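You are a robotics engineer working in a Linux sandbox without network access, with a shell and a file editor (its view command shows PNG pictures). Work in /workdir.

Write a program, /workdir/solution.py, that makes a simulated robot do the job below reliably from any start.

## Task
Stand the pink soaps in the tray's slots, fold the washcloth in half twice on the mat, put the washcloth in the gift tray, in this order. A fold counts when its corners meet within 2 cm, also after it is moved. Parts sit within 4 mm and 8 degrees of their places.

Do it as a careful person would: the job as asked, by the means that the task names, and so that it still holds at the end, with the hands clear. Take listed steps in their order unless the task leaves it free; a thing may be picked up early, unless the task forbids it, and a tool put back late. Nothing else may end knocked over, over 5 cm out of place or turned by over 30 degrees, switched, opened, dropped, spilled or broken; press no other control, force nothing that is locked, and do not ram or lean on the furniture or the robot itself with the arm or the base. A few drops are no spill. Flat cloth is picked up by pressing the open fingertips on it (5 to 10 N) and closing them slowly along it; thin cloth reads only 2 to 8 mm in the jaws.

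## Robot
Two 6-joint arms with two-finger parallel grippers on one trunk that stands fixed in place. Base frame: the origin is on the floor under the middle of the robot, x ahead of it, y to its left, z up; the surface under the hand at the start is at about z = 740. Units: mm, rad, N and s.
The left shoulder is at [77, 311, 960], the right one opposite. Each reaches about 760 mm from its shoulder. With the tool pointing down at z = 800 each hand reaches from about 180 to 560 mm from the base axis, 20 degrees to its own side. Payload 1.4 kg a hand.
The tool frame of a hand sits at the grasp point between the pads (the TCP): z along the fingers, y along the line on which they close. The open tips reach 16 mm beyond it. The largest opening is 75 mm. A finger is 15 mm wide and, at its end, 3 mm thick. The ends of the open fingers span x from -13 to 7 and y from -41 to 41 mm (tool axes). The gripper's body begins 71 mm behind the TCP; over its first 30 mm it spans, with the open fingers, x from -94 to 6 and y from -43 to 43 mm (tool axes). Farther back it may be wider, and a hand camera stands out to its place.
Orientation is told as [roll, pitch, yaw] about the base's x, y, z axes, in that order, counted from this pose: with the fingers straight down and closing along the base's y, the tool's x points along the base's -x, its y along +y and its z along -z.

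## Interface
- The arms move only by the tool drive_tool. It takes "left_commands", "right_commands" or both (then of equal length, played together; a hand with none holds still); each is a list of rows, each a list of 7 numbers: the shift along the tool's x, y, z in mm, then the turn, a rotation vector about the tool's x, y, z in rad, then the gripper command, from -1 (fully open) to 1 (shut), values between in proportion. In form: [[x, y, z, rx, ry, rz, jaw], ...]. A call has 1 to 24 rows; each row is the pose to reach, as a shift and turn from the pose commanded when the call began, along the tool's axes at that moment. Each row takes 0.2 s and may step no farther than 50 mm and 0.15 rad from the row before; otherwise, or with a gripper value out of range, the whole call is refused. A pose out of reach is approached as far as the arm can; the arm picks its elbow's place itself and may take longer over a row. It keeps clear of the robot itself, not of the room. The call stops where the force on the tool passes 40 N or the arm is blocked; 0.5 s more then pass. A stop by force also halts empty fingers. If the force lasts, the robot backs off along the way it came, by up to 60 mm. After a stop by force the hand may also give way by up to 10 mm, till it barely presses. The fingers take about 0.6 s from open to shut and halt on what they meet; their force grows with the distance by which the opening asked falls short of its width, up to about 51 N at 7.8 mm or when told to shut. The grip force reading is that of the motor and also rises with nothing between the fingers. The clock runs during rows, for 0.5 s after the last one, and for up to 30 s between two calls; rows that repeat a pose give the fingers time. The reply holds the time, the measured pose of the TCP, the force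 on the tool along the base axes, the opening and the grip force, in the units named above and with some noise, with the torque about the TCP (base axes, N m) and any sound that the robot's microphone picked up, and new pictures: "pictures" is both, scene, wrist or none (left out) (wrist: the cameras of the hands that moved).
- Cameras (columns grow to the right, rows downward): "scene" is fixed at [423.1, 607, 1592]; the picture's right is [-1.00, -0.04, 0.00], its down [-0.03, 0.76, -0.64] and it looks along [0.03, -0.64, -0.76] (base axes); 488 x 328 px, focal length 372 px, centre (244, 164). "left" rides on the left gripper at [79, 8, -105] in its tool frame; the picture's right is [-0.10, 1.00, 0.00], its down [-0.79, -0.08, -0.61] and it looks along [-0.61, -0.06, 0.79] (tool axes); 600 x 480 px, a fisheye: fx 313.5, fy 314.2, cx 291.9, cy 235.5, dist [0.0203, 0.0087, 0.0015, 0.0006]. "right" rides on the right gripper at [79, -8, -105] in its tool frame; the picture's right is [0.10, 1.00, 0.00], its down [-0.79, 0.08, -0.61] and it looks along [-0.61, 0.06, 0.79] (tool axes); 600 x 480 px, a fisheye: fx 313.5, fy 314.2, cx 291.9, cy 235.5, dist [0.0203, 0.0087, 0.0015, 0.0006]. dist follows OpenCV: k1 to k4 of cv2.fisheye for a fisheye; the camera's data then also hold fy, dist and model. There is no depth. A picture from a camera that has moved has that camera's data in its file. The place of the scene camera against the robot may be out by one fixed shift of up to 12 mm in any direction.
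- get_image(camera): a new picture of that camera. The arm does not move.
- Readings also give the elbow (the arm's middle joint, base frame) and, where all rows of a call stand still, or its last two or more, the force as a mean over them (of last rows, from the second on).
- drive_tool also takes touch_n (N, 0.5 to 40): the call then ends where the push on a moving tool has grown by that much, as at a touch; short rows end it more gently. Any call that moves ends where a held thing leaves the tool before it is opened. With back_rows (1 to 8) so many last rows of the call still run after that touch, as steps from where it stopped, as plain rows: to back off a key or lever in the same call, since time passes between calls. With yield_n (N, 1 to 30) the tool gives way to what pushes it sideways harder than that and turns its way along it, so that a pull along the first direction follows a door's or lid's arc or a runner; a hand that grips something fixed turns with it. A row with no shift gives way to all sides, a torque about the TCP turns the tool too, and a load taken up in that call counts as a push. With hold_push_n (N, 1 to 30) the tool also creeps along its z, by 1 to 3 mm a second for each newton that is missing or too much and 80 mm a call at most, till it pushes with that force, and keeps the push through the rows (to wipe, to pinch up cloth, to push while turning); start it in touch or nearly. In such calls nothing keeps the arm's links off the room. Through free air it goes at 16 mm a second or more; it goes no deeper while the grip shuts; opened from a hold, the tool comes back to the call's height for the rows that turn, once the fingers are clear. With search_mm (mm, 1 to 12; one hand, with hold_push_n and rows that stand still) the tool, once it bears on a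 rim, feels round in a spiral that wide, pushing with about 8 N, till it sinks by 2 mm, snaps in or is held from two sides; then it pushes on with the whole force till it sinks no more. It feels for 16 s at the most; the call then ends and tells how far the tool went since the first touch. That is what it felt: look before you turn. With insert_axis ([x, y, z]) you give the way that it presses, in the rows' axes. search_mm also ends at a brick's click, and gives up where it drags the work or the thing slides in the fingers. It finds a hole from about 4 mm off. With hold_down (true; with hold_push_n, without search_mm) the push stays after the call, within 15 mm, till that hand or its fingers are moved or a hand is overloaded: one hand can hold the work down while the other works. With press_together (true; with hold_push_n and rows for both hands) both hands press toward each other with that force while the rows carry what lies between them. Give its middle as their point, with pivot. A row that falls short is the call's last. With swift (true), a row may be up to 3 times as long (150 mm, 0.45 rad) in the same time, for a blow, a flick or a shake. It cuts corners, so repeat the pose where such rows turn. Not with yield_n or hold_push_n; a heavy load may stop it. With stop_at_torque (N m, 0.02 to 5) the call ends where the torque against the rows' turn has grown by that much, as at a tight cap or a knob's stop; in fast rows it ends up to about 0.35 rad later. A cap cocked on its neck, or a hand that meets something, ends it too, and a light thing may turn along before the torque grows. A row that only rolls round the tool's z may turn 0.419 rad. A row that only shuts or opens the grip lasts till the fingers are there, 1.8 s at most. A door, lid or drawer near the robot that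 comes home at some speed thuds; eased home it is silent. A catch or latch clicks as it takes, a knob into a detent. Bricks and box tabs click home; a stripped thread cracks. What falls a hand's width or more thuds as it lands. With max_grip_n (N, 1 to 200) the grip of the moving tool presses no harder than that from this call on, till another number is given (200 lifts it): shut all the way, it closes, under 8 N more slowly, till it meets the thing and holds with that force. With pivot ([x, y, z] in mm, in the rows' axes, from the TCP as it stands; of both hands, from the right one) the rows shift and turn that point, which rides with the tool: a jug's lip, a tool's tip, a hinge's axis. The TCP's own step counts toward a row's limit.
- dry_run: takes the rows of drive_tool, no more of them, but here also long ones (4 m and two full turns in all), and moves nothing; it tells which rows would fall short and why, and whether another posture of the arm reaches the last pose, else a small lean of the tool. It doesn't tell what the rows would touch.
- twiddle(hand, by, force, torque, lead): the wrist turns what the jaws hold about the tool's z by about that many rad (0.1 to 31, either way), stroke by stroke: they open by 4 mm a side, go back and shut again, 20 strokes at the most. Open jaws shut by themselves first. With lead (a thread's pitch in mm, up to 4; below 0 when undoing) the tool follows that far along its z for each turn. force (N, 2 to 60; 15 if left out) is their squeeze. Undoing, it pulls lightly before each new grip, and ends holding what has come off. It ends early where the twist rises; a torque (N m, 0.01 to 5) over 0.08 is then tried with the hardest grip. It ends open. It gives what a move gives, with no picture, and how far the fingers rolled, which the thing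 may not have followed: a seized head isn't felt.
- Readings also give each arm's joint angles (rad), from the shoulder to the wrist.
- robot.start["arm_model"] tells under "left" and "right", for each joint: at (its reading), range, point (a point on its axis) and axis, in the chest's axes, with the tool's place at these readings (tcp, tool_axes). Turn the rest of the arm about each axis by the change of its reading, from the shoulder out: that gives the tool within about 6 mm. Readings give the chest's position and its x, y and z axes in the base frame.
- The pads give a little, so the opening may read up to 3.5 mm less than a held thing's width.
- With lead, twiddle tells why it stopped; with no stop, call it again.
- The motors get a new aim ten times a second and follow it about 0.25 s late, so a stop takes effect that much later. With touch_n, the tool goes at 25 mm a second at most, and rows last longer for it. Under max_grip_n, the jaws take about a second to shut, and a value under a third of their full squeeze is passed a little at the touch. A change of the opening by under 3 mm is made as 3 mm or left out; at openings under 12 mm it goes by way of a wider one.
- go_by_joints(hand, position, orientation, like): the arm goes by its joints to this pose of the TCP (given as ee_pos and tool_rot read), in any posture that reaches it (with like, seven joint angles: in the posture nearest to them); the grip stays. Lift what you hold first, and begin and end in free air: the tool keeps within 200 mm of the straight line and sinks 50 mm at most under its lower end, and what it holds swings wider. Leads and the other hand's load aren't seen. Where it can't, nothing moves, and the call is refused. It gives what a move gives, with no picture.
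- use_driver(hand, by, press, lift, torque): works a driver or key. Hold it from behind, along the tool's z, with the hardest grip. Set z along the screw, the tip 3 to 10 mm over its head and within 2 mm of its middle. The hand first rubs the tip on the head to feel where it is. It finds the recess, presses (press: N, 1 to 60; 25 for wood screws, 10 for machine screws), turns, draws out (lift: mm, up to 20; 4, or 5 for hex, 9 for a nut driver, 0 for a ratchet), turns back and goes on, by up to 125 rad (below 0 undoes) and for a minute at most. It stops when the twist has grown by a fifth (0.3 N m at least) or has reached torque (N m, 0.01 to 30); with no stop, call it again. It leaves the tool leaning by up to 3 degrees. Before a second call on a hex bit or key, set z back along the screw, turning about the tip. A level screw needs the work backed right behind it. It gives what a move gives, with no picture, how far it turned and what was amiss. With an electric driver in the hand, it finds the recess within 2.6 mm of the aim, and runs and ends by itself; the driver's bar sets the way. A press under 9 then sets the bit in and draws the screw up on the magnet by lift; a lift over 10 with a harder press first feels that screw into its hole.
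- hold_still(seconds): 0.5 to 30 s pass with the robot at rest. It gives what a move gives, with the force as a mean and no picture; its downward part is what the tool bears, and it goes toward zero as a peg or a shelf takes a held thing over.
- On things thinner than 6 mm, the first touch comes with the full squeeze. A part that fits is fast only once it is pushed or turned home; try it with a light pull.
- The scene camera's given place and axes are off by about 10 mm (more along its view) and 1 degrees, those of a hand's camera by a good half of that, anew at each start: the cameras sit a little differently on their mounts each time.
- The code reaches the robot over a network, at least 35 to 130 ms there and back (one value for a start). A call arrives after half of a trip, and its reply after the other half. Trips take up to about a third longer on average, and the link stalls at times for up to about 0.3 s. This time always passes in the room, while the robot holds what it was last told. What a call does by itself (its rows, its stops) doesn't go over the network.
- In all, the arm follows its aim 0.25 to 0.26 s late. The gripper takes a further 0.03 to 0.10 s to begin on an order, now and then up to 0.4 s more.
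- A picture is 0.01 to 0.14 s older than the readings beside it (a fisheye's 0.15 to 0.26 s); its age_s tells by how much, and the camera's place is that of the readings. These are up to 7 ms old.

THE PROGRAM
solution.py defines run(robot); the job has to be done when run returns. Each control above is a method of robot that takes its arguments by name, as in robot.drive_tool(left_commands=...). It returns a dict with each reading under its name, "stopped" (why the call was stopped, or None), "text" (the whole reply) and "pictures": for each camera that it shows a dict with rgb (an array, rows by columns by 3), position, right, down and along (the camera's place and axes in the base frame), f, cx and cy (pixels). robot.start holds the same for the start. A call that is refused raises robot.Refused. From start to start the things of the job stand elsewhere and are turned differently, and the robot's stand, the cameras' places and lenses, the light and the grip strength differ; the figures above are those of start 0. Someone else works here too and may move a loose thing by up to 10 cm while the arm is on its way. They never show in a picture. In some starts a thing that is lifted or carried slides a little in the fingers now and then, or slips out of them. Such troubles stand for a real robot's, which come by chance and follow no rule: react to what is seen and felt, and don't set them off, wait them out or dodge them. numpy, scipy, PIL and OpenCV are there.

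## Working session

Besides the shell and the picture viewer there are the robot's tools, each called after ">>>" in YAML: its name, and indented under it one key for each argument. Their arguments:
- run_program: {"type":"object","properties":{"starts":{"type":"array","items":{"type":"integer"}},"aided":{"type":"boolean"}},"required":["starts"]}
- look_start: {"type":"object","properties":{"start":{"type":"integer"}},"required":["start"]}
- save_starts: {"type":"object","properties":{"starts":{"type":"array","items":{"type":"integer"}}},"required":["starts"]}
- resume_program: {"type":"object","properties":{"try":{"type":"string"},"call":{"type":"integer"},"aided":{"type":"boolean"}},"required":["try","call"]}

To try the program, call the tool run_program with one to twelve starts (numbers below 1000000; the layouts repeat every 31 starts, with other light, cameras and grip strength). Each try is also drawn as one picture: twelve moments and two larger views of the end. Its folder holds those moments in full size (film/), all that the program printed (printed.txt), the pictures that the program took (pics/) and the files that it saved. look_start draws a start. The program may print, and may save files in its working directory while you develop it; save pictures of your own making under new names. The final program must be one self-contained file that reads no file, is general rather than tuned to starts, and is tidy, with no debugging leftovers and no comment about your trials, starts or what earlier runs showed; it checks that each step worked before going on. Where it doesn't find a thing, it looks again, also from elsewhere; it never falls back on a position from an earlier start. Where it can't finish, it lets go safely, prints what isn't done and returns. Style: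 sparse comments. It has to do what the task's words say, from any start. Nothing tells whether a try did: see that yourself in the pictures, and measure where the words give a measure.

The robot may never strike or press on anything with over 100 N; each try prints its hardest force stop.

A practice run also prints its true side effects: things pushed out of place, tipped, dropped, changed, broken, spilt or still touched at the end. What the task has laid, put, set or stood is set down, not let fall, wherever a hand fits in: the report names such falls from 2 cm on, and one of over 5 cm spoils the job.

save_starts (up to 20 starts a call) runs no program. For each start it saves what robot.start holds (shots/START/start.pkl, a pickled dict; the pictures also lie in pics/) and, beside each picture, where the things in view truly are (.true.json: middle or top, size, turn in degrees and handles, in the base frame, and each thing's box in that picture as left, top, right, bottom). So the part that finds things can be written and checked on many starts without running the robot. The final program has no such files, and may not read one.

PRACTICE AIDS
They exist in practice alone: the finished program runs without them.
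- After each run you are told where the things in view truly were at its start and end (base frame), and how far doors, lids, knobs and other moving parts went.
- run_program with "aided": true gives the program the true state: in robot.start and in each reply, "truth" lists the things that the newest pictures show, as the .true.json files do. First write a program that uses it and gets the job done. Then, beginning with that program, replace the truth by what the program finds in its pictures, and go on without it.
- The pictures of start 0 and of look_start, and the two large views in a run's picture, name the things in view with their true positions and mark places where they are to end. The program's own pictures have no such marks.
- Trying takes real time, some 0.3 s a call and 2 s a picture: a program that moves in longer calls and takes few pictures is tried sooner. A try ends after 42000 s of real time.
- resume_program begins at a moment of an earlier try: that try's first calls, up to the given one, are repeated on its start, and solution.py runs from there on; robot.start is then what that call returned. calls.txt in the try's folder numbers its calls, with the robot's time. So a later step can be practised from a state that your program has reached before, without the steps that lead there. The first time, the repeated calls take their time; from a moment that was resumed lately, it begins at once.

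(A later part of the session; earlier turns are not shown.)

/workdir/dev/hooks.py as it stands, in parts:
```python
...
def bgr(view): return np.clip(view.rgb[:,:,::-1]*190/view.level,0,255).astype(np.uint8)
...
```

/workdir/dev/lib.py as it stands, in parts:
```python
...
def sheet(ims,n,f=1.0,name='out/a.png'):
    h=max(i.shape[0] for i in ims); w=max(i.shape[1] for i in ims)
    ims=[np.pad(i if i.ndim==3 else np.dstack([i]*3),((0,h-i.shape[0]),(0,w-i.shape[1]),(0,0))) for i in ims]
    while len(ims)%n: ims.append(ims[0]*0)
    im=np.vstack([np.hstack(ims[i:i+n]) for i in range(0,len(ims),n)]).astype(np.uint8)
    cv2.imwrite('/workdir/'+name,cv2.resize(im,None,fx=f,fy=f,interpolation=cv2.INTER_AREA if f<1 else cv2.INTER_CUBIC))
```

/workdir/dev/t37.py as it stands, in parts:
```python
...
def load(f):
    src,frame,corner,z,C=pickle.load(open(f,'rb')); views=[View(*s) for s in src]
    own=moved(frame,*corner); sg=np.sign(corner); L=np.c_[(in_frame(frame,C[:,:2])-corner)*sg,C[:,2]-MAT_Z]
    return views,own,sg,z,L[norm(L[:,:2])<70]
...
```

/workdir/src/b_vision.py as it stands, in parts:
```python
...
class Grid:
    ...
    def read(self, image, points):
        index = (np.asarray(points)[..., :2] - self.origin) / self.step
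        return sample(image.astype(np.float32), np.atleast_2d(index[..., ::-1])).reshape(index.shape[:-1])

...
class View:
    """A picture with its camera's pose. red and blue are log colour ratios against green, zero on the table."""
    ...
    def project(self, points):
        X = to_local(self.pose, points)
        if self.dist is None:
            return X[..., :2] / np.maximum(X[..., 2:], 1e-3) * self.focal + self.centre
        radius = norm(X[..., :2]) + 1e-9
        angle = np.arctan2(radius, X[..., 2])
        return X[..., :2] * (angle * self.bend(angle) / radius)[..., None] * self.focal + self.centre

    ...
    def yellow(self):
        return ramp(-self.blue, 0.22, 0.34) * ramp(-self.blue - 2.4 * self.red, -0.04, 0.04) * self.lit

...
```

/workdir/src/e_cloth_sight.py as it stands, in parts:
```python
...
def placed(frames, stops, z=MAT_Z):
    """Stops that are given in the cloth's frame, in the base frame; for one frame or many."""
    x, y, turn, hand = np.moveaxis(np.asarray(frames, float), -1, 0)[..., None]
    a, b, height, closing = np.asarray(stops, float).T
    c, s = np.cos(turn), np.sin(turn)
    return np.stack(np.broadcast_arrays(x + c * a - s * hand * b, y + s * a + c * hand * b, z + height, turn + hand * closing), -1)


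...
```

```bash
cd /workdir; cat src/a_geometry.py src/h_main.py dev/hooks.py; cat dev/t37.py dev/t39.py; ls runs | tail -5
```

```text
"""Stand the soaps in the tray, spread the washcloth, fold it twice and lay it in the tray.

Lengths are in mm and angles in rad; a pose is a pair (position, rotation matrix) in the base frame.
"""
import copy
import functools
import itertools

import cv2
import numpy as np
from scipy import ndimage

TABLE_Z = 740.0
MAT_Z = 742.0
MAT_HALF = 170.0
# The bench in the mat's frame: its front edge, and the walls behind it and on its right.
BENCH_FRONT, BENCH_BACK, BENCH_RIGHT = -190.0, 510.0, -470.0
TRAY_HALF = np.array([130.0, 104.0])
TRAY_HEIGHT = 30.0
TRAY_FLOOR = 5.0
SLOT_X = 94.0
SLOT_YS = (-75.0, -25.0, 25.0, 75.0)
SLOT_HALF = np.array([28.0, 13.0])
BED_X = -34.0
BED_HALF = np.array([90.0, 98.0])
SOAP_HALF = np.array([27.0, 12.0, 27.0])
SOAP_ROUNDING = 2.0
FINGER_REACH = 16.0
FULL_OPENING = 75.0

UP = np.array([0.0, 0.0, 1.0])
TOOL_DOWN = np.diag([-1.0, 1.0, -1.0])


class Trouble(Exception):
    """A step could not be done."""


class Surprise(Trouble):
    """Things are not as they were thought to be."""


# ---------------------------------------------------------------- geometry

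def rot(vector):
    return cv2.Rodrigues(np.asarray(vector, float))[0]


def rotvec(R):
    return cv2.Rodrigues(np.ascontiguousarray(R, float))[0].ravel()


def rot_about(axis, angle):
    R = np.zeros(np.shape(angle) + (3, 3))
    i, j = (axis + 1) % 3, (axis + 2) % 3
    R[..., axis, axis] = 1
    R[..., i, i] = R[..., j, j] = np.cos(angle)
    R[..., i, j], R[..., j, i] = -np.sin(angle), np.sin(angle)
    return R


def rot_x(angle):
    return rot_about(0, angle)


def rot_y(angle):
    return rot_about(1, angle)


def rot_z(angle):
    return rot_about(2, angle)


def turned(R, v):
    return (R @ np.asarray(v, float)[..., None])[..., 0]


def norm(v):
    return np.linalg.norm(v, axis=-1)


def unit(v):
    v = np.asarray(v, float)
    return v / np.maximum(norm(v), 1e-9)[..., None]


def wrap(a, period=2 * np.pi):
    return (a + period / 2) % period - period / 2


def heading(v):
    return np.arctan2(v[..., 1], v[..., 0])


def at_height(p, z):
    return np.array([p[0], p[1], z], float)


def hand_turn(yaw, lean=0.0):
    """Fingers down, turned by yaw, their tips swung by lean away from the camera's side."""
    return rot_z(yaw) @ rot_y(-lean) @ TOOL_DOWN


def compose(a, b):
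    return a[0] + turned(a[1], b[0]), a[1] @ b[1]


def inverse(a):
    back = np.swapaxes(a[1], -1, -2)
    return -turned(back, a[0]), back


def shifted(pose, by):
    return pose[0] + by, pose[1]


def blend(a, b, t):
    return a[0] + t * (b[0] - a[0]), rot(t * rotvec(b[1] @ a[1].T)) @ a[1]


def to_world(pose, points):
    return np.asarray(points, float) @ pose[1].T + pose[0]


def to_local(pose, points):
    return (np.asarray(points, float) - pose[0]) @ pose[1]


def carried(poses, points):
    """The points at each of many poses."""
    return points @ np.swapaxes(poses[1], -1, -2) + poses[0][..., None, :]


class Box:
    def __init__(self, pose, half):
        self.pose, self.half = pose, np.asarray(half, float)

    def gap(self, points):
        beyond = np.abs(to_local(self.pose, points)) - self.half
        return norm(np.maximum(beyond, 0)) + np.minimum(beyond.max(-1), 0)

    def corners(self):
        return to_world(self.pose, np.array(list(itertools.product((-1, 1), repeat=3))) * self.half)


def twist(axis, through, about):
    return np.r_[np.cross(axis, about - through), axis]


def frame_twists(pose, about):
    """How a point and its axes move with shifts and turns along the axes of pose."""
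    return [np.r_[a, 0, 0, 0] for a in pose[1].T] + [twist(a, pose[0], about) for a in pose[1].T]


# ---------------------------------------------------------------- arm kinematics

SIDE = {"left": 1, "right": -1}
JOINT_LOW = np.array([-2.583, -1.535, 0.40, -1.535, 0.035, -2.059])
JOINT_HIGH = np.array([3.019, 2.059, 3.054, 1.535, 3.106, 2.059])
UPPER_ARM, FOREARM, WRIST_LINK = 264.0, np.array([245.0, 0.0, 60.0]), 74.0
WRIST_TO_TCP = np.array([44.0, 0.0, 166.3])
FLANGE = np.array([[0.0, 0.0, 1.0], [0.0, 1.0, 0.0], [-1.0, 0.0, 0.0]])


def arm_base(side):
    return np.array([60.0, 300.0 * side, 960.0])


def chain(side, q):
    """The tool's pose, a point on each joint's axis, and the axes; for one set of joint angles or many."""
    q = np.moveaxis(q, -1, 0)
    R = rot_z(-side * q[0])
    axes = [-side * R[..., 2]] + [R[..., 1]] * 3
    points = [arm_base(side) + reach * R[..., 0] for reach in (0, 20)]
    for angle, link in zip((q[1], q[2] - np.pi / 2, q[3]), (UPPER_ARM * UP, FOREARM, [WRIST_LINK, 0, 0])):
        R = R @ rot_y(angle)
        points.append(points[-1] + R @ link)
    axes.append(side * R[..., 2])
    R = R @ rot_z(side * (q[4] - np.pi / 2))
    axes.append(-side * R[..., 0])
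    R = R @ rot_x(-side * q[5]) @ FLANGE
    return (points[-1] + R @ WRIST_TO_TCP, R), np.stack(points + points[-1:], -2), np.stack(axes, -2)


def solve_joints(side, pose):
    """Elbow-up joint angles for one pose or many, regardless of their limits; NaN beyond the arm's length."""
    wrist = pose[0] - pose[1] @ WRIST_TO_TCP - arm_base(side)
    azimuth = heading(wrist)
    M = rot_z(-azimuth) @ pose[1] @ FLANGE.T
    pitch = np.arctan2(-M[..., 2, 0], M[..., 0, 0])
    r = norm(wrist[..., :2]) - 20 - WRIST_LINK * np.cos(pitch)
    z = wrist[..., 2] + WRIST_LINK * np.sin(pitch)
    fore = norm(FOREARM)
    cosine = (r * r + z * z - UPPER_ARM ** 2 - fore ** 2) / (2 * UPPER_ARM * fore)
    bend = np.arccos(np.where(np.abs(cosine) <= 1, cosine, np.nan))
    q2 = np.arctan2(r, z) - np.arctan2(fore * np.sin(bend), UPPER_ARM + fore * np.cos(bend))
    q3 = bend + np.arctan2(FOREARM[2], FOREARM[0])
    return np.stack([-side * azimuth, q2, q3, pitch - q2 - q3 + np.pi / 2,
                     np.pi / 2 + side * np.arcsin(np.clip(M[..., 1, 0], -1, 1)),
                     -side * np.arctan2(-M[..., 1, 2], M[..., 1, 1])], -1)


def joint_margin(q):
    return np.nan_to_num(np.minimum(q - JOINT_LOW, JOINT_HIGH - q).min(-1), nan=-1.0)

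# ---------------------------------------------------------------- the job

def run(robot):
    rig = Rig(robot)
    soaps = Soaps(rig)
    cloth = Washcloth(rig, soaps)
    try:
        Survey(rig).run()
        soaps.run()
        note('SOAPS DONE')  #dev
        cloth.run()
        note('CLOTH DONE', cloth_truth(rig))  #dev
        rig.park(*rig.arms)
        print("Done.")
    except (Trouble, robot.Refused) as trouble:
        note('TROUBLE', trouble)  #dev
        print("Not done:", trouble)
import pickle, os, time
np.set_printoptions(precision=2,suppress=True,linewidth=220)
_T={'t':0.0,'n':0,'k':0}
def note(*a):
    s=' '.join(f'{x:.2f}' if isinstance(x,(float,np.floating)) else str(x) for x in a)
    if '/runs/' in os.getcwd():
        with open('log.txt','a') as f: f.write(f"[{_T['n']} {_T['t']:.0f}s] {s}\n")
    else: print(s)
def keep(name,obj):
    if '/runs/' in os.getcwd():
        _T['k']+=1
        with open(f"k{_T['k']:03d}_{name}.pkl",'wb') as f: pickle.dump(obj,f)
def bgr(view): return np.clip(view.rgb[:,:,::-1]*190/view.level,0,255).astype(np.uint8)
def show_fit(fit,k=2,crop=False):
    out=[]
    for v in dict.fromkeys(m[0] for m in fit.marks):
        im=cv2.resize(bgr(v),None,fx=k,fy=k,interpolation=cv2.INTER_CUBIC)
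        for m in fit.marks:
            if m[0] is not v: continue
            for a,b,f in zip(*m[1:]):
                if np.abs(a).max()>2000: continue
                cv2.circle(im,tuple(np.int32((a*k+(k-1)/2)*8)),7,(0,255,0) if f else (255,80,0),-1,cv2.LINE_AA,3)
                if f: cv2.circle(im,tuple(np.int32((b*k+(k-1)/2)*8)),5,(0,0,255),-1,cv2.LINE_AA,3)
        if crop:
            P=np.vstack([m[1] for m in fit.marks if m[0] is v]); c=np.int32((P.min(0)+P.max(0))/2*k); r=int(crop*k)
            c=np.clip(c,0,im.shape[1::-1]); im=np.pad(im,((r,r),(r,r),(0,0)))[c[1]:c[1]+2*r,c[0]:c[0]+2*r]
        out.append(im)
    return out
def snap(name,im):
    if '/runs/' in os.getcwd():
        _T['k']+=1; cv2.imwrite(f"d{_T['k']:03d}_{name}.jpg",im,[cv2.IMWRITE_JPEG_QUALITY,88])
def calibrated(robot):
    rig=Rig(robot); key='/workdir/ck/cal_%s.pkl'%('_'.join('%.1f'%v for v in rig.scene_pose[0]))
    if os.path.exists(key):
        d=pickle.load(open(key,'rb'))
        for a in rig.arms: a.__dict__.update(d[a.name])
        rig.scene_pose,rig.scene_white,mat=d['scene']; rig.mat=mat
        for a in rig.arms:
            if robot.start[a.name+'_gripper_force']>15: a.jaw=0
        if robot.start['time_s']<1: rig.stay(rig.arms,2,{a:75 for a in rig.arms}); rig.park(*rig.arms)
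    else:
        Survey(rig).run(); mat=rig.mat
        d={a.name:{k:getattr(a,k) for k in ('errors','white','hidden','tips','mounts')} for a in rig.arms}; d['scene']=(rig.scene_pose,rig.scene_white,mat)
        pickle.dump(d,open(key,'wb'))
    return rig,mat
def truth(name,key=None):
    return [t for t in (_T.get('truth') or []) if t['name']==name and (key is None or key in t)]
def shot(rig,tag,cams=('scene','left','right')):
    ims=[]
    for c in cams[::-1]:
        im=rig.picture(c)['rgb'][:,:,::-1]
        if c=='scene': im=cv2.resize(im[40:,90:400],None,fx=480/288,fy=480/288,interpolation=cv2.INTER_CUBIC)[:480]
        else: im=im[:400,60:540]; im=np.pad(im,((0,80),(0,0),(0,0)))
        ims.append(np.clip(im*(200/np.percentile(im,90)),0,255).astype(np.uint8))
    im=np.ascontiguousarray(np.hstack(ims[::-1])); cv2.putText(im,tag,(5,20),0,0.7,(0,0,255),2); snap(tag,im)
    t=truth('washcloth')
    note(tag,*[(a.name[0],np.round(a.pose[0]).astype(int).tolist(),round(a.width,1),np.round(a.force).astype(int).tolist()) for a in rig.arms],*([np.int32(t[0]['own_corners']).tolist(),t[0].get('lies_open'),t[0].get('top_z')] if t else []))
def snap_fit(tag,fit,crop=False,k=2):
    if _T.get('fits'):
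        ims=show_fit(fit,k,crop); h=max(i.shape[0] for i in ims); im=np.hstack([np.pad(i,((0,h-i.shape[0]),(0,0),(0,0))) for i in ims])
        cv2.putText(im,'%s %d/%d'%(tag,fit.support,fit.in_sight),(5,20),0,0.6,(0,0,255),2); snap(tag,im); _T.setdefault('ims',[]).append(im)
def keep_views(tag,views,*more): keep(tag,([v.source for v in views],*more))
def show_pose(p): return np.r_[p[0],np.degrees(heading(p[1][:,0]))]
def diff(a,b): return np.r_[to_local(b,a[0]),np.degrees(rotvec(b[1].T@a[1]))]
_MATS=[[x,y,0] for x in (388,438,488) for y in (-90,-40,10)]+[[423,-338,0],[387,-303,0]]
def true_corners(rig,fresh=True):
    if not _T.get('truth'): return None
    if fresh: rig.picture('scene')
    t=truth('washcloth')
    if not t: return None
    off=at_height(rig.mat[0]-min(_MATS,key=lambda p:norm(p-at_height(rig.mat[0],0))),0)
    return np.array(t[0]['own_corners'])+off
def cloth_truth(rig):
    C=true_corners(rig)
    if C is None: return ''
    fr=_T.get('frame')
    if fr is not None:
        D=C[:,:2]-fr[:2]; u=direction(fr[2]); C=np.c_[D@u,fr[3]*(D@(u[::-1]*[-1,1])),C[:,2]]
    return 'C '+' '.join('(%.0f,%.0f,%.0f)'%(c[0],c[1],c[2]-MAT_Z) for c in C)+' span %.0f'%max(norm((a-b)[:2]) for a in C for b in C)
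def outline_picture(o,views):
    pts=o.grid.points(o.z); ims=[]
    for v in views:
        im=np.ascontiguousarray(v.look_up(bgr(v),pts))
        cv2.polylines(im,[np.int32((o.contour-o.grid.origin)/o.grid.step)[:,::-1]],True,(255,0,0),1)
        for p,h,d in o.corners():
            a=np.int32((p-o.grid.origin)/o.grid.step)[::-1]; cv2.circle(im,tuple(map(int,a)),4,(0,0,255),1)
        im=np.ascontiguousarray(im[::-1,::-1])
        for p,h,d in o.corners():
            a=np.array(o.grid.shape)[::-1]-np.int32((p-o.grid.origin)/o.grid.step)[::-1]; cv2.putText(im,'%.1f'%d,(int(a[0])+5,int(a[1])),0,0.5,(0,0,255),1)
        ims.append(im[66:-66,66:-66])
    return np.hstack(ims)
def snap_outline(o,views): snap('outline',outline_picture(o,views))
def resumed(robot):
    rig,mat=calibrated(robot); soaps=Soaps(rig); key='/workdir/ck/tray_%s.pkl'%('_'.join('%.1f'%v for v in rig.scene_pose[0]))
    if os.path.exists(key): soaps.tray,soaps.filled,soaps.heaps=pickle.load(open(key,'rb'))
    else:
        import json,re
        S=int(re.search(r'start(\d+)',os.getcwd()).group(1))%31
        t=[x for c in ('scene','right','left') for x in json.load(open(f'/workdir/shots/{S}/pics/000_{c}.true.json'))['things'] if x['name']=='gift tray' and 'centre' in x][0]
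        turn=[v for k,v in t.items() if 'turn' in k or 'yaw' in k][0]
        soaps.tray=(np.array(t.get('centre',t.get('top')),float),rot_z(np.radians(turn))); soaps.filled=[0,1,2,3]
        soaps.take_stock(); pickle.dump((soaps.tray,soaps.filled,[h.__dict__|{'grid':h.grid.__dict__} for h in soaps.heaps]),open(key,'wb'))
    for i,h in enumerate(soaps.heaps):
        if isinstance(h,dict):
            g=Grid.__new__(Grid); g.__dict__.update(h['grid']); soaps.heaps[i]=Heap(g,h['mask'],h['top'])
    return rig,Washcloth(rig,soaps)
def collect(w,frame,corner,z,tag):
    rig=w.rig; place=placed(frame,[[*corner,0,0]],z)[0,:3]; arm=w.nearer_arm(place); views=[]; got=[]
    for u,v in ((0,0),(0.29,0.29),(0,1.0),(0.71,0.71),(1.2,0)):
        d=placed(frame,[[u*np.sign(corner[0]),v*np.sign(corner[1]),1,0]],0)[0,:3]-at_height(frame,0)
        views.append(rig.look_from(arm,place,unit(d))); e=views[-1].pose[0]
        got.append(np.r_[(in_frame(frame,e[:2])-corner)*np.sign(corner)/(e[2]-z),norm(e-place)/100].round(1).tolist())
    keep_views('rim_'+tag,views,frame,corner,z,true_corners(rig)); note('collected',tag,got)
def local_corners(rig,frame): return in_frame(frame,true_corners(rig)[:,:2])
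exec(open('/workdir/dev/lib.py').read())
def load(f):
    src,frame,corner,z,C=pickle.load(open(f,'rb')); views=[View(*s) for s in src]
    own=moved(frame,*corner); sg=np.sign(corner); L=np.c_[(in_frame(frame,C[:,:2])-corner)*sg,C[:,2]-MAT_Z]
    return views,own,sg,z,L[norm(L[:,:2])<70]
def patch(own,sg,z,lo=-60,hi=25,step=0.33):
    t=np.arange(lo,hi,step); U,V=np.meshgrid(t,t,indexing='ij')
    return placed(own,np.c_[U.ravel()*sg[0],V.ravel()*sg[1],0*U.ravel(),0*U.ravel()],z)[:,:3].reshape(len(t),len(t),3)
if __name__=='__main__':
    ims=[]
    for f in sum([sorted(glob.glob('/workdir/runs/'+a)) for a in sys.argv[1:]],[]):
        views,own,sg,z,L=load(f); P=patch(own,sg,z)
        for v in views:
            im=np.ascontiguousarray(v.look_up(bgr(v),P)); e=np.r_[in_frame(own,v.pose[0][:2])*sg,v.pose[0][2]-MAT_Z]
            for c in L:
                p=e+(c-e)*(z-MAT_Z-e[2])/(c[2]-e[2]); cv2.circle(im,(int((p[1]+60)/.33),int((p[0]+60)/.33)),2,(0,0,255),-1)
            ims.append(im)
    sheet(ims,5)
exec(open('/workdir/dev/lib.py').read())
for f in sum([sorted(glob.glob('/workdir/runs/'+a)) for a in sys.argv[1:]],[]):
    src,frame,corner,z,C=pickle.load(open(f,'rb')); v=View(*src[0]); sg=np.sign(corner)
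    L=np.c_[(in_frame(frame,C[:,:2])-corner)*sg,C[:,2]-MAT_Z]; L=L[norm(L[:,:2])<70]
    try: top,outer=[(x-corner)*sg for x in corner_layers(v,frame,corner,z)]
    except Surprise as e: print(f[14:],e); continue
    T=L[L[:,2].argmax(),:2]; O=L[:,:2].max(0)
    print(f[14:-4],'top err',(top-T).round(1),'outer err',(outer-O).round(1),'ledge',(outer-top).round(1),'true',(O-T).round(1))
045_start0
046_start0
047_start0
048_start0
049_start0
```

```bash
cd /workdir; ls runs/049_start0 | grep corner | head -70 | tr '\n' ' '; echo; python3 dev/t39.py '049_start0/k*corner.pkl'; cat dev/lib.py | head -40; cat dev/lg.sh
```

```text
k007_corner.pkl k008_corner.pkl k011_corner.pkl k012_corner.pkl k015_corner.pkl k016_corner.pkl k019_corner.pkl k020_corner.pkl k023_corner.pkl k024_corner.pkl k027_corner.pkl k028_corner.pkl k031_corner.pkl k032_corner.pkl k035_corner.pkl k036_corner.pkl k039_corner.pkl k040_corner.pkl k043_corner.pkl k044_corner.pkl k047_corner.pkl k048_corner.pkl k051_corner.pkl k052_corner.pkl k055_corner.pkl k056_corner.pkl k059_corner.pkl k060_corner.pkl k063_corner.pkl k064_corner.pkl k069_corner.pkl k070_corner.pkl k073_corner.pkl k074_corner.pkl k079_corner.pkl k080_corner.pkl k083_corner.pkl k084_corner.pkl k085_corner.pkl k086_corner.pkl k087_corner.pkl k088_corner.pkl k089_corner.pkl k090_corner.pkl k091_corner.pkl k092_corner.pkl k095_corner.pkl k096_corner.pkl 
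049_start0/k007_corner top err [ 0.6 -0.5] outer err [ 0.6 -0.5] ledge [0. 0.] true [0. 0.]
049_start0/k008_corner.pkl a corner of the washcloth can't be made out
049_start0/k011_corner top err [ 0.7 -0.6] outer err [ 0.7 -0.6] ledge [0. 0.] true [0. 0.]
049_start0/k012_corner.pkl a corner of the washcloth can't be made out
049_start0/k015_corner top err [1.  0.1] outer err [1.  0.1] ledge [0. 0.] true [0. 0.]
049_start0/k016_corner.pkl a corner of the washcloth can't be made out
049_start0/k019_corner top err [ 1.7 -0.5] outer err [ 1.7 -0.5] ledge [0. 0.] true [0. 0.]
049_start0/k020_corner.pkl a corner of the washcloth can't be made out
049_start0/k023_corner top err [1.1 0.2] outer err [1.1 0.2] ledge [0. 0.] true [0. 0.]
049_start0/k024_corner.pkl a corner of the washcloth can't be made out
049_start0/k027_corner top err [1.3 0.1] outer err [1.3 0.1] ledge [0. 0.] true [0. 0.]
049_start0/k028_corner.pkl a corner of the washcloth can't be made out
049_start0/k031_corner top err [ 1.  -0.5] outer err [1.  0.3] ledge [0.  0.8] true [0. 0.]
049_start0/k032_corner.pkl a corner of the washcloth can't be made out
049_start0/k035_corner top err [0.8 0.1] outer err [0.8 0.1] ledge [0. 0.] true [0. 0.]
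049_start0/k036_corner.pkl a corner of the washcloth can't be made out
049_start0/k039_corner top err [1.  0.4] outer err [1.  0.2] ledge [ 0.  -0.2] true [0. 0.]
049_start0/k040_corner.pkl a corner of the washcloth can't be made out
049_start0/k043_corner top err [1.  0.4] outer err [1.  0.1] ledge [ 0.  -0.2] true [0. 0.]
049_start0/k044_corner.pkl a corner of the washcloth can't be made out
049_start0/k047_corner top err [0.9 0.5] outer err [0.9 0.2] ledge [ 0.  -0.3] true [0. 0.]
049_start0/k048_corner.pkl a corner of the washcloth can't be made out
049_start0/k051_corner top err [1.3 0.1] outer err [1.3 0.1] ledge [0. 0.] true [0. 0.]
049_start0/k052_corner.pkl a corner of the washcloth can't be made out
049_start0/k055_corner top err [ 1.  -0.6] outer err [ 1.  -0.6] ledge [0. 0.] true [0. 0.]
049_start0/k056_corner.pkl a corner of the washcloth can't be made out
049_start0/k059_corner top err [1.  0.2] outer err [1.  0.2] ledge [0. 0.] true [0. 0.]
049_start0/k060_corner.pkl a corner of the washcloth can't be made out
049_start0/k063_corner top err [0.5 0.1] outer err [0.5 0.2] ledge [0. 0.] true [0. 0.]
049_start0/k064_corner.pkl a corner of the washcloth can't be made out
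049_start0/k069_corner top err [2.1 1.2] outer err [2.1 1.3] ledge [0.  0.1] true [0. 0.]
049_start0/k070_corner.pkl a corner of the washcloth can't be made out
049_start0/k073_corner top err [0.3 0.7] outer err [0.3 0.7] ledge [0. 0.] true [0. 0.]
049_start0/k074_corner.pkl a corner of the washcloth can't be made out
049_start0/k079_corner top err [1.2 1.3] outer err [1.2 1.3] ledge [0. 0.] true [0. 0.]
049_start0/k080_corner top err [1.9 1.2] outer err [2.4 1.9] ledge [0.5 0.7] true [0. 0.]
049_start0/k083_corner top err [0.9 2. ] outer err [ 1.3 -1. ] ledge [8.5 6. ] true [8.1 8.9]
049_start0/k084_corner top err [-1.2 -0.5] outer err [ 1.5 -0.5] ledge [16.8  0. ] true [14.1  0. ]
049_start0/k085_corner top err [0.5 1.8] outer err [ 1.5 -0.4] ledge [9.  6.8] true [8.1 8.9]
049_start0/k086_corner top err [-1.1 -0.3] outer err [ 0.6 -0.8] ledge [ 4.8 -0.5] true [3.1 0. ]
049_start0/k087_corner top err [2.5 1.3] outer err [ 1.2 -0.4] ledge [7.7 8.2] true [9.1 9.9]
049_start0/k088_corner top err [-1.1 -0.2] outer err [ 0.2 -0.1] ledge [4.4 0.2] true [3.1 0. ]
049_start0/k089_corner top err [2.1 2. ] outer err [2.5 0.3] ledge [8.5 8.2] true [8.1 9.9]
049_start0/k090_corner top err [-1.6 -0.7] outer err [-0.4 -0.6] ledge [4.3 0.1] true [3.1 0. ]
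049_start0/k091_corner top err [2.8 2.7] outer err [3.1 1.4] ledge [6.3 7.6] true [6.1 9. ]
049_start0/k092_corner top err [-0.6 -0.2] outer err [ 0.6 -0.4] ledge [ 4.3 -0.1] true [3.1 0. ]
049_start0/k095_corner top err [-3.9  0.3] outer err [1.2 0.8] ledge [ 9.6 11. ] true [ 4.5 10.5]
049_start0/k096_corner.pkl a corner of the washcloth can't be made out
import glob,pickle,json,time,os,sys
for _f in sorted(glob.glob('/workdir/src/*.py')): exec(compile(open(_f).read(),_f,'exec'))
exec(compile(open('/workdir/dev/hooks.py').read(),'hooks','exec'))
np.set_printoptions(precision=2,suppress=True,linewidth=220)
def things(s):
    o={}
    for c in ['scene','right','left']:
        for t in json.load(open(f'/workdir/shots/{s%31}/pics/000_{c}.true.json'))['things']: o[(t['name'],tuple(t.get('centre',t.get('top'))))]=t
    return list(o.values())
def sheet(ims,n,f=1.0,name='out/a.png'):
    h=max(i.shape[0] for i in ims); w=max(i.shape[1] for i in ims)
    ims=[np.pad(i if i.ndim==3 else np.dstack([i]*3),((0,h-i.shape[0]),(0,w-i.shape[1]),(0,0))) for i in ims]
    while len(ims)%n: ims.append(ims[0]*0)
    im=np.vstack([np.hstack(ims[i:i+n]) for i in range(0,len(ims),n)]).astype(np.uint8)
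    cv2.imwrite('/workdir/'+name,cv2.resize(im,None,fx=f,fy=f,interpolation=cv2.INTER_AREA if f<1 else cv2.INTER_CUBIC))
#!/bin/bash
# compact log of a run
cut -c1-${2:-200} /workdir/runs/$1/log.txt | grep -v "settle\|slot cover\|  soap " | sed 's/np.float32//g; s/array//g; s/  */ /g; s/(\[ */[/g; s/ *\])/]/g'
```

```bash
cd /workdir; cat > dev/t40.py <<'E'
exec(open('/workdir/dev/lib.py').read())
ims=[]
for f in sum([sorted(glob.glob('/workdir/runs/'+a)) for a in sys.argv[1:]],[]):
    src,frame,corner,z,C=pickle.load(open(f,'rb')); v=View(*src[0])
    im=bgr(v).copy(); im[v.open<0.5]//=2
    p=v.project(placed(frame,[[*corner,0,0]],z)[0,:3]); cv2.circle(im,tuple(map(int,p)),4,(0,0,255),1)
    ims.append(im); ims.append((v.yellow()*255).astype(np.uint8))
sheet(ims,4,0.7)
E
python3 dev/t40.py 049_start0/k008_corner.pkl 049_start0/k074_corner.pkl 049_start0/k095_corner.pkl 049_start0/k096_corner.pkl; sed -n 1,140p src/b_vision.py
```

```text
# ---------------------------------------------------------------- pictures

def sample(image, pixels):
    pixels = np.asarray(pixels, np.float32)
    shape = pixels.shape[:-1]
    out = cv2.remap(image, pixels.reshape(-1, shape[-1], 2), None, cv2.INTER_LINEAR,
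                    borderMode=cv2.BORDER_CONSTANT, borderValue=0)
    return out.reshape(shape + image.shape[2:])


def disc(radius):
    return cv2.getStructuringElement(cv2.MORPH_ELLIPSE, (2 * int(radius) + 1,) * 2)


def ramp(x, low, high):
    return np.clip((x - low) / (high - low), 0, 1).astype(np.float32)


def given_pose(picture):
    axes = np.array([picture["right"], picture["down"], picture["along"]], float).T
    return np.array(picture["position"], float), rot(rotvec(axes))


class Grid:
    """A level raster over the table, indexed by x and then y."""

    def __init__(self, centre, half, step):
        self.step = step
        self.origin = np.asarray(centre[:2], float) - half
        self.shape = tuple(np.round(2 * np.broadcast_to(half, 2) / step).astype(int) + 1)
        self.xy = self.origin + step * np.moveaxis(np.indices(self.shape), 0, -1)

    def points(self, z):
        return np.dstack([self.xy, np.broadcast_to(float(z), self.shape)])

    def place(self, index):
        return self.origin + self.step * np.asarray(index, float)

    def read(self, image, points):
        index = (np.asarray(points)[..., :2] - self.origin) / self.step
        return sample(image.astype(np.float32), np.atleast_2d(index[..., ::-1])).reshape(index.shape[:-1])

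    def box(self, pose, half):
        local = to_local(pose, self.points(pose[0][2]))
        return (np.abs(local[..., :2]) <= half[:2]).all(-1)


class Heap:
    """Something shapeless that covers the marked cells of a grid up to a height."""

    def __init__(self, grid, mask, top):
        self.grid, self.mask, self.top = grid, mask, top
        self.distance = ndimage.distance_transform_edt(~mask) * grid.step if mask.any() else np.full(grid.shape, 1e3)

    def gap(self, points):
        index = np.clip(np.round((points[..., :2] - self.grid.origin) / self.grid.step).astype(int), 0, np.array(self.grid.shape) - 1)
        beside, above = self.distance[index[..., 0], index[..., 1]], points[..., 2] - self.top
        return np.where(beside > 0, np.hypot(beside, np.maximum(above, 0)), above)


class View:
    """A picture with its camera's pose. red and blue are log colour ratios against green, zero on the table."""

    def __init__(self, picture, pose, white=None, hidden=None):
        self.pose = pose
        self.focal = np.array([picture["f"], picture.get("fy", picture["f"])], float)
        self.centre = np.array([picture["cx"], picture["cy"]], float)
        self.dist = picture.get("dist")
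        rgb = picture["rgb"].astype(np.float32)
        smooth = np.log(cv2.GaussianBlur(rgb, (0, 0), 0.8) + 2)
        chroma = smooth[..., [0, 2]] - smooth[..., 1:2]
        self.rgb = cv2.GaussianBlur(rgb, (0, 0), 0.5)
        self.grey = self.rgb.mean(2)
        self.level = np.percentile(self.grey, 85)
        self.white = self.table_colour(chroma) if white is None else white
        self.red, self.blue = np.moveaxis((chroma - self.white).astype(np.float32), 2, 0)
        self.open = np.ones_like(self.grey) if hidden is None else (~hidden).astype(np.float32)
        self.open[self.grey < 0.06 * self.level] = 0
        self.lit = ramp(self.grey, 0.1 * self.level, 0.2 * self.level)

    def unmasked(self):
        view = copy.copy(self)
        view.open = np.ones_like(self.open)
        return view

    def table_colour(self, chroma):
        pixels = self.project(Grid((500, -50), np.array([250, 450]), 8).points(TABLE_Z))
        grey, colour = sample(self.grey, pixels).ravel(), sample(chroma, pixels).reshape(-1, 2)
        plain = (grey > 5) & (colour[:, 1] > -0.35) & (colour[:, 0] - colour[:, 1] < 0.45)
        return np.median(colour[plain & (grey >= np.percentile(grey[plain], 60))], axis=0)

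    def bend(self, angle):
        k, s = self.dist, angle * angle
        return 1 + s * (k[0] + s * (k[1] + s * (k[2] + s * k[3])))

    def project(self, points):
        X = to_local(self.pose, points)
        if self.dist is None:
            return X[..., :2] / np.maximum(X[..., 2:], 1e-3) * self.focal + self.centre
        radius = norm(X[..., :2]) + 1e-9
        angle = np.arctan2(radius, X[..., 2])
        return X[..., :2] * (angle * self.bend(angle) / radius)[..., None] * self.focal + self.centre

    def rays(self, pixels):
        m = (np.asarray(pixels, float) - self.centre) / self.focal
        radius = norm(m) + 1e-9
        angle = np.arctan(radius)
        if self.dist is not None:
            for _ in range(8):
                angle = radius / self.bend(angle)
        local = np.concatenate([m * (np.sin(angle) / radius)[..., None], np.cos(angle)[..., None]], -1)
        return local @ self.pose[1].T

    def on_plane(self, pixels, z):
        rays = self.rays(pixels)
        return self.pose[0] + rays * ((z - self.pose[0][2]) / np.minimum(rays[..., 2], -1e-3))[..., None]

    def look_up(self, image, points):
        return sample(image, self.project(points))

    def sees(self, points):
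        return self.look_up(self.open, points) > 0.9

    def wood(self):
        hue = -self.blue / np.maximum(self.red, 0.02)
        return ramp(self.red, 0.1, 0.16) * ramp(hue, 0.8, 1.1) * ramp(-hue, -2.7, -2.3) * self.lit

    def yellow(self):
        return ramp(-self.blue, 0.22, 0.34) * ramp(-self.blue - 2.4 * self.red, -0.04, 0.04) * self.lit

    def green(self):
        return ramp(-self.red, 0.14, 0.22) * self.lit

    def pink(self):
        return ramp(self.red + 0.8 * self.blue, 0.05, 0.13) * ramp(self.red, 0.08, 0.14) * self.lit

    def pinkness(self):
        return np.maximum(self.red + 0.8 * self.blue, 0) * self.lit

    def plain(self):
```

View /workdir/out/a.png

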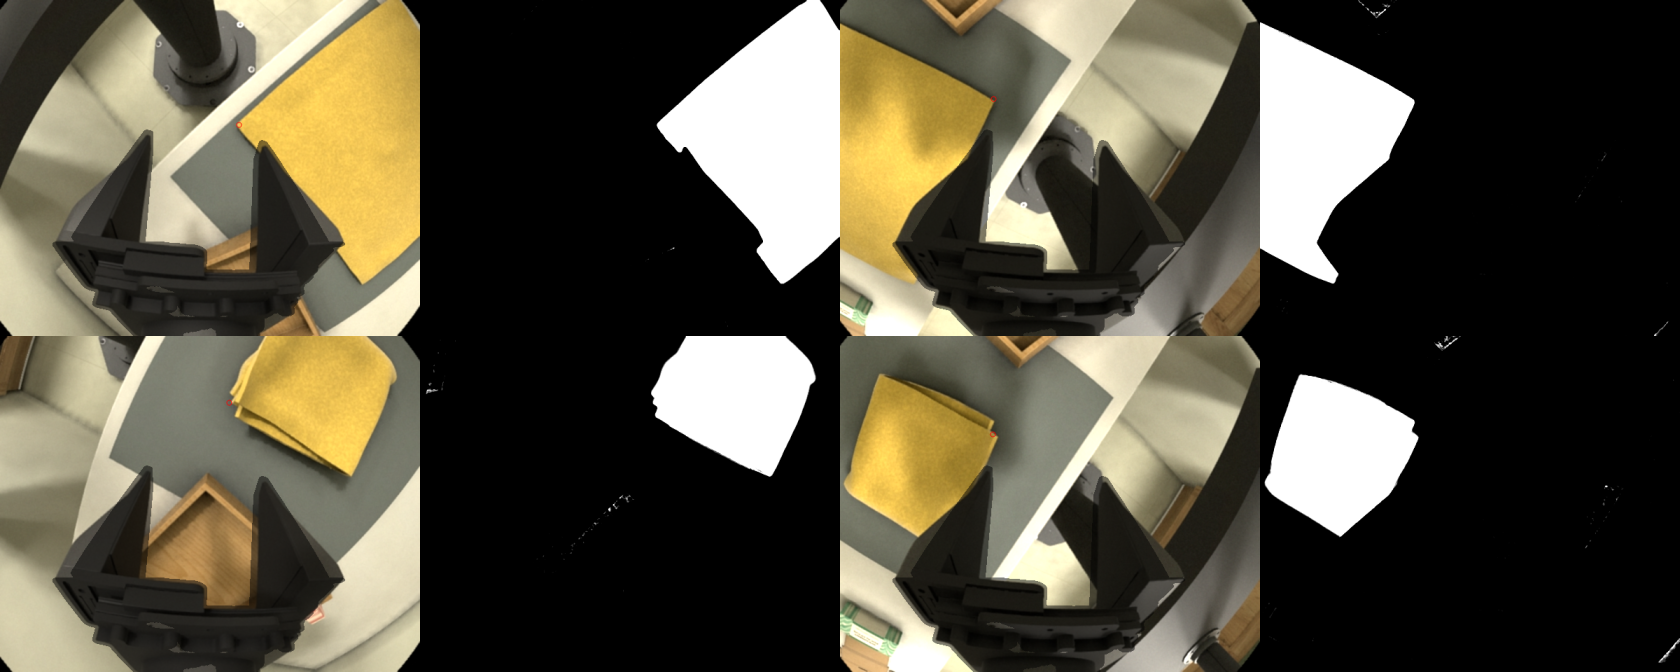

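```bash
cd /workdir; ls runs/048_start0 | grep rim; python3 dev/t37.py '048_start0/k*rim_quarter*.pkl' '048_start0/k*rim_tray*.pkl'; dev/lg.sh 049_start0 230 | grep -v "flat?\|look\| plan\|folded?\|SURPRISE\|FLAT" | tail -42
```

```text
k001_rim_half.pkl
k002_rim_half.pkl
k003_rim_half.pkl
k004_rim_half.pkl
k005_rim_quarter.pkl
k006_rim_tray.pkl
[362 894s] corner [-138.5 140. ] ledge [-0. 0.]
[374 916s] SPREAD [[366.51, 123.26], [400.24, -105.41]]
[381 929s] pressed [-5.3 1.7 -0.8 4.3] [-4.5 -0.4 0.8 7.2]
[383 936s] shut (4.2, [3.07, -5.13]) (5.2, [-3.96, 0.64]) C (-95,100,6) (-81,-116,5) (164,-133,8) (143,136,14) span 348
[387 947s] led (3.6, [-1.02, -4.7 , 3.98]) (4.8, [0.42, 3.53, 4.2]) C (110,120,20) (121,-110,25) (-124,-147,3) (-139,129,1) span 355
[404 979s] corner [-138.6 141.2] ledge [-0. 0.]
[408 988s] corner [-136.8 -137.6] ledge [0.5 0.7]
[409 988s] FOLD 1 1.00 C (136,136,9) (135,-130,17) (-135,-136,3) (-137,141,1) span 384
[417 1004s] pressed [-1.2 -0.2 0.9 7.2] [-0.5 -0.9 2. 9.3]
[423 1013s] pressed [-1.1 0.1 0.2 8.9] [-0.6 -0. 2.1 7.8]
[427 1018s] pressed [ 0.3 -0.5 0.8 6.6] [1. 0.6 2.3 6.8]
[428 1020s] ! ['stopped in row 4 (right hand): the held thing left the tool; the commanded pose is now the measured one']
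[428 1020s] widths 29.60 29.40
[430 1027s] shut (6.9, [0.65, -1.78]) (6.5, [1.54, 1.39]) C (116,142,8) (124,-128,17) (-119,-137,3) (-118,140,1) span 364
[433 1033s] led (4.0, [-0.83, -2.2 , -0.94]) (3.8, [-2.99, -1.73, -0.15]) C (-58,181,1) (-72,-95,3) (-58,-102,13) (-50,172,7) span 283
[445 1053s] HALF C (-69,144,1) (-69,-132,3) (-55,-139,13) (-61,135,7) span 283
[449 1062s] corner [-61.8 136.8] ledge [8.5 6. ]
[453 1071s] corner [ -53.6 -138.7] ledge [16.8 -0. ]
[457 1079s] pressed [-1.4 -0.3 5.3 3.3]
[460 1082s] stroked [-20 -92] [-18. -7.] short [-1.22 -0.19] z 7.27 [ 5.3 3.5 -0.1] C (-70,142,1) (-69,-132,3) (-66,-140,19) (-62,133,7) span 282
[465 1092s] corner [-62.4 134.5] ledge [9. 6.8]
[469 1102s] corner [ -64.6 -141. ] ledge [ 4.8 -0.5]
[473 1108s] pressed [-2. -0.5 5.3 3.2]
[478 1112s] stroked [-20 -92] [-2. -6.] short [-0.4 0.65] z 6.67 [5.5 4.2 0.2] C (-71,141,1) (-69,-132,3) (-66,-141,19) (-62,131,7) span 282
[483 1123s] corner [-64.4 132.1] ledge [7.7 8.2]
[487 1132s] corner [ -64.6 -141. ] ledge [4.4 0.2]
[492 1144s] pressed [-1.4 -0.2 5.4 2.4]
[496 1147s] stroked [-20 92] [-7. -5.] short [ 0.04 -0.23] z 6.70 [ 4.8 -1.3 0.8] C (-77,138,1) (-69,-132,3) (-66,-141,20) (-69,127,7) span 279
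[500 1150s] corner [-71.9 129.7] ledge [8.5 8.2]
[504 1158s] corner [ -64.1 -140.6] ledge [4.3 0.1]
[509 1170s] pressed [-3. 0.4 5.1 2.9]
[513 1173s] stroked [-20 92] [-8. -4.] short [-0.37 0.38] z 6.43 [ 4.2 -0.7 0.6] C (-86,133,1) (-69,-132,3) (-66,-141,20) (-78,123,8) span 275
[517 1177s] corner [-82.6 126.3] ledge [6.3 7.6]
[521 1184s] corner [ -65.1 -141.1] ledge [ 4.3 -0.1]
[522 1184s] FOLD 2 C (-66,141,1) (-67,-124,3) (-65,-133,20) (-60,132,7) span 275
[527 1196s] pressed [-4.8 2.4 1.4 6.5]
[529 1204s] shut (7.1, [-5.88, 1.38]) C (-40,135,1) (-67,-124,3) (-65,-133,20) (-47,121,13) span 269
[532 1208s] led (7.3, [-1.06, 2.44, 1.92]) C (-40,-49,32) (-67,-124,3) (-64,-133,20) (-48,-65,44) span 88
[543 1232s] QUARTER C (-64,-65,40) (-68,-57,3) (-66,-67,19) (-57,-75,29) span 21
[546 1235s] corner [-60.1 -65.2] ledge [ 9.6 11. ]
[551 1246s] pressed [-1.9 0.2 12.7 3.9]
[556 1251s] stroked [-21. -27.] [-8. -9.] short [0.23 0.1 ] z 15.11 [ 4.8 3.9 -0.7] C (-61,-64,39) (-68,-57,2) (-65,-68,18) (-59,-77,26) span 22
```

View /workdir/out/a.png

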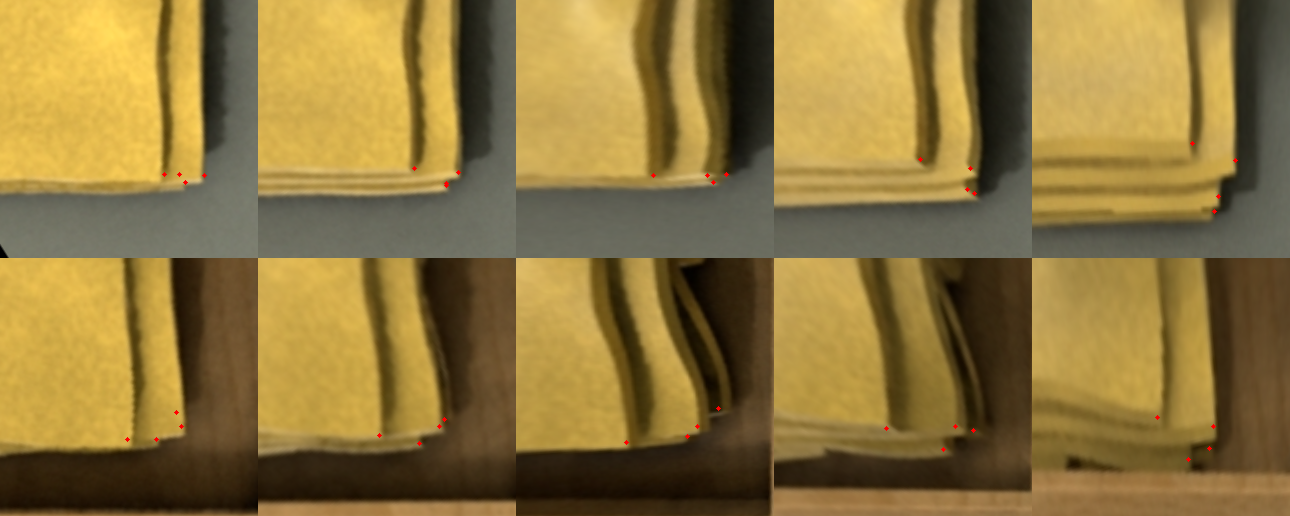

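```bash
cd /workdir; ls runs/049_start0 | grep -v corner | tail -22 | tr '\n' ' '; cat > dev/t41.py <<'E'
exec(open('/workdir/dev/lib.py').read())
ims=[]
for f in sum([sorted(glob.glob('/workdir/runs/'+a)) for a in sys.argv[1:]],[]):
    d=pickle.load(open(f,'rb'))
    for s in d[0]: ims.append(bgr(View(*s))[:330,40:560])
sheet(ims,3,0.9)
E
python3 dev/t41.py '049_start0/k077*' '049_start0/k081*' '049_start0/k084*' '049_start0/k086*' '049_start0/k092*'
```

```text
k021_cloth.pkl k025_cloth.pkl k029_cloth.pkl k033_cloth.pkl k037_cloth.pkl k041_cloth.pkl k045_cloth.pkl k049_cloth.pkl k053_cloth.pkl k057_cloth.pkl k061_cloth.pkl k065_cloth.pkl k067_cloth.pkl k071_cloth.pkl k075_cloth.pkl k077_cloth.pkl k081_cloth.pkl k093_cloth.pkl log.txt pics printed.txt solution.py 
```

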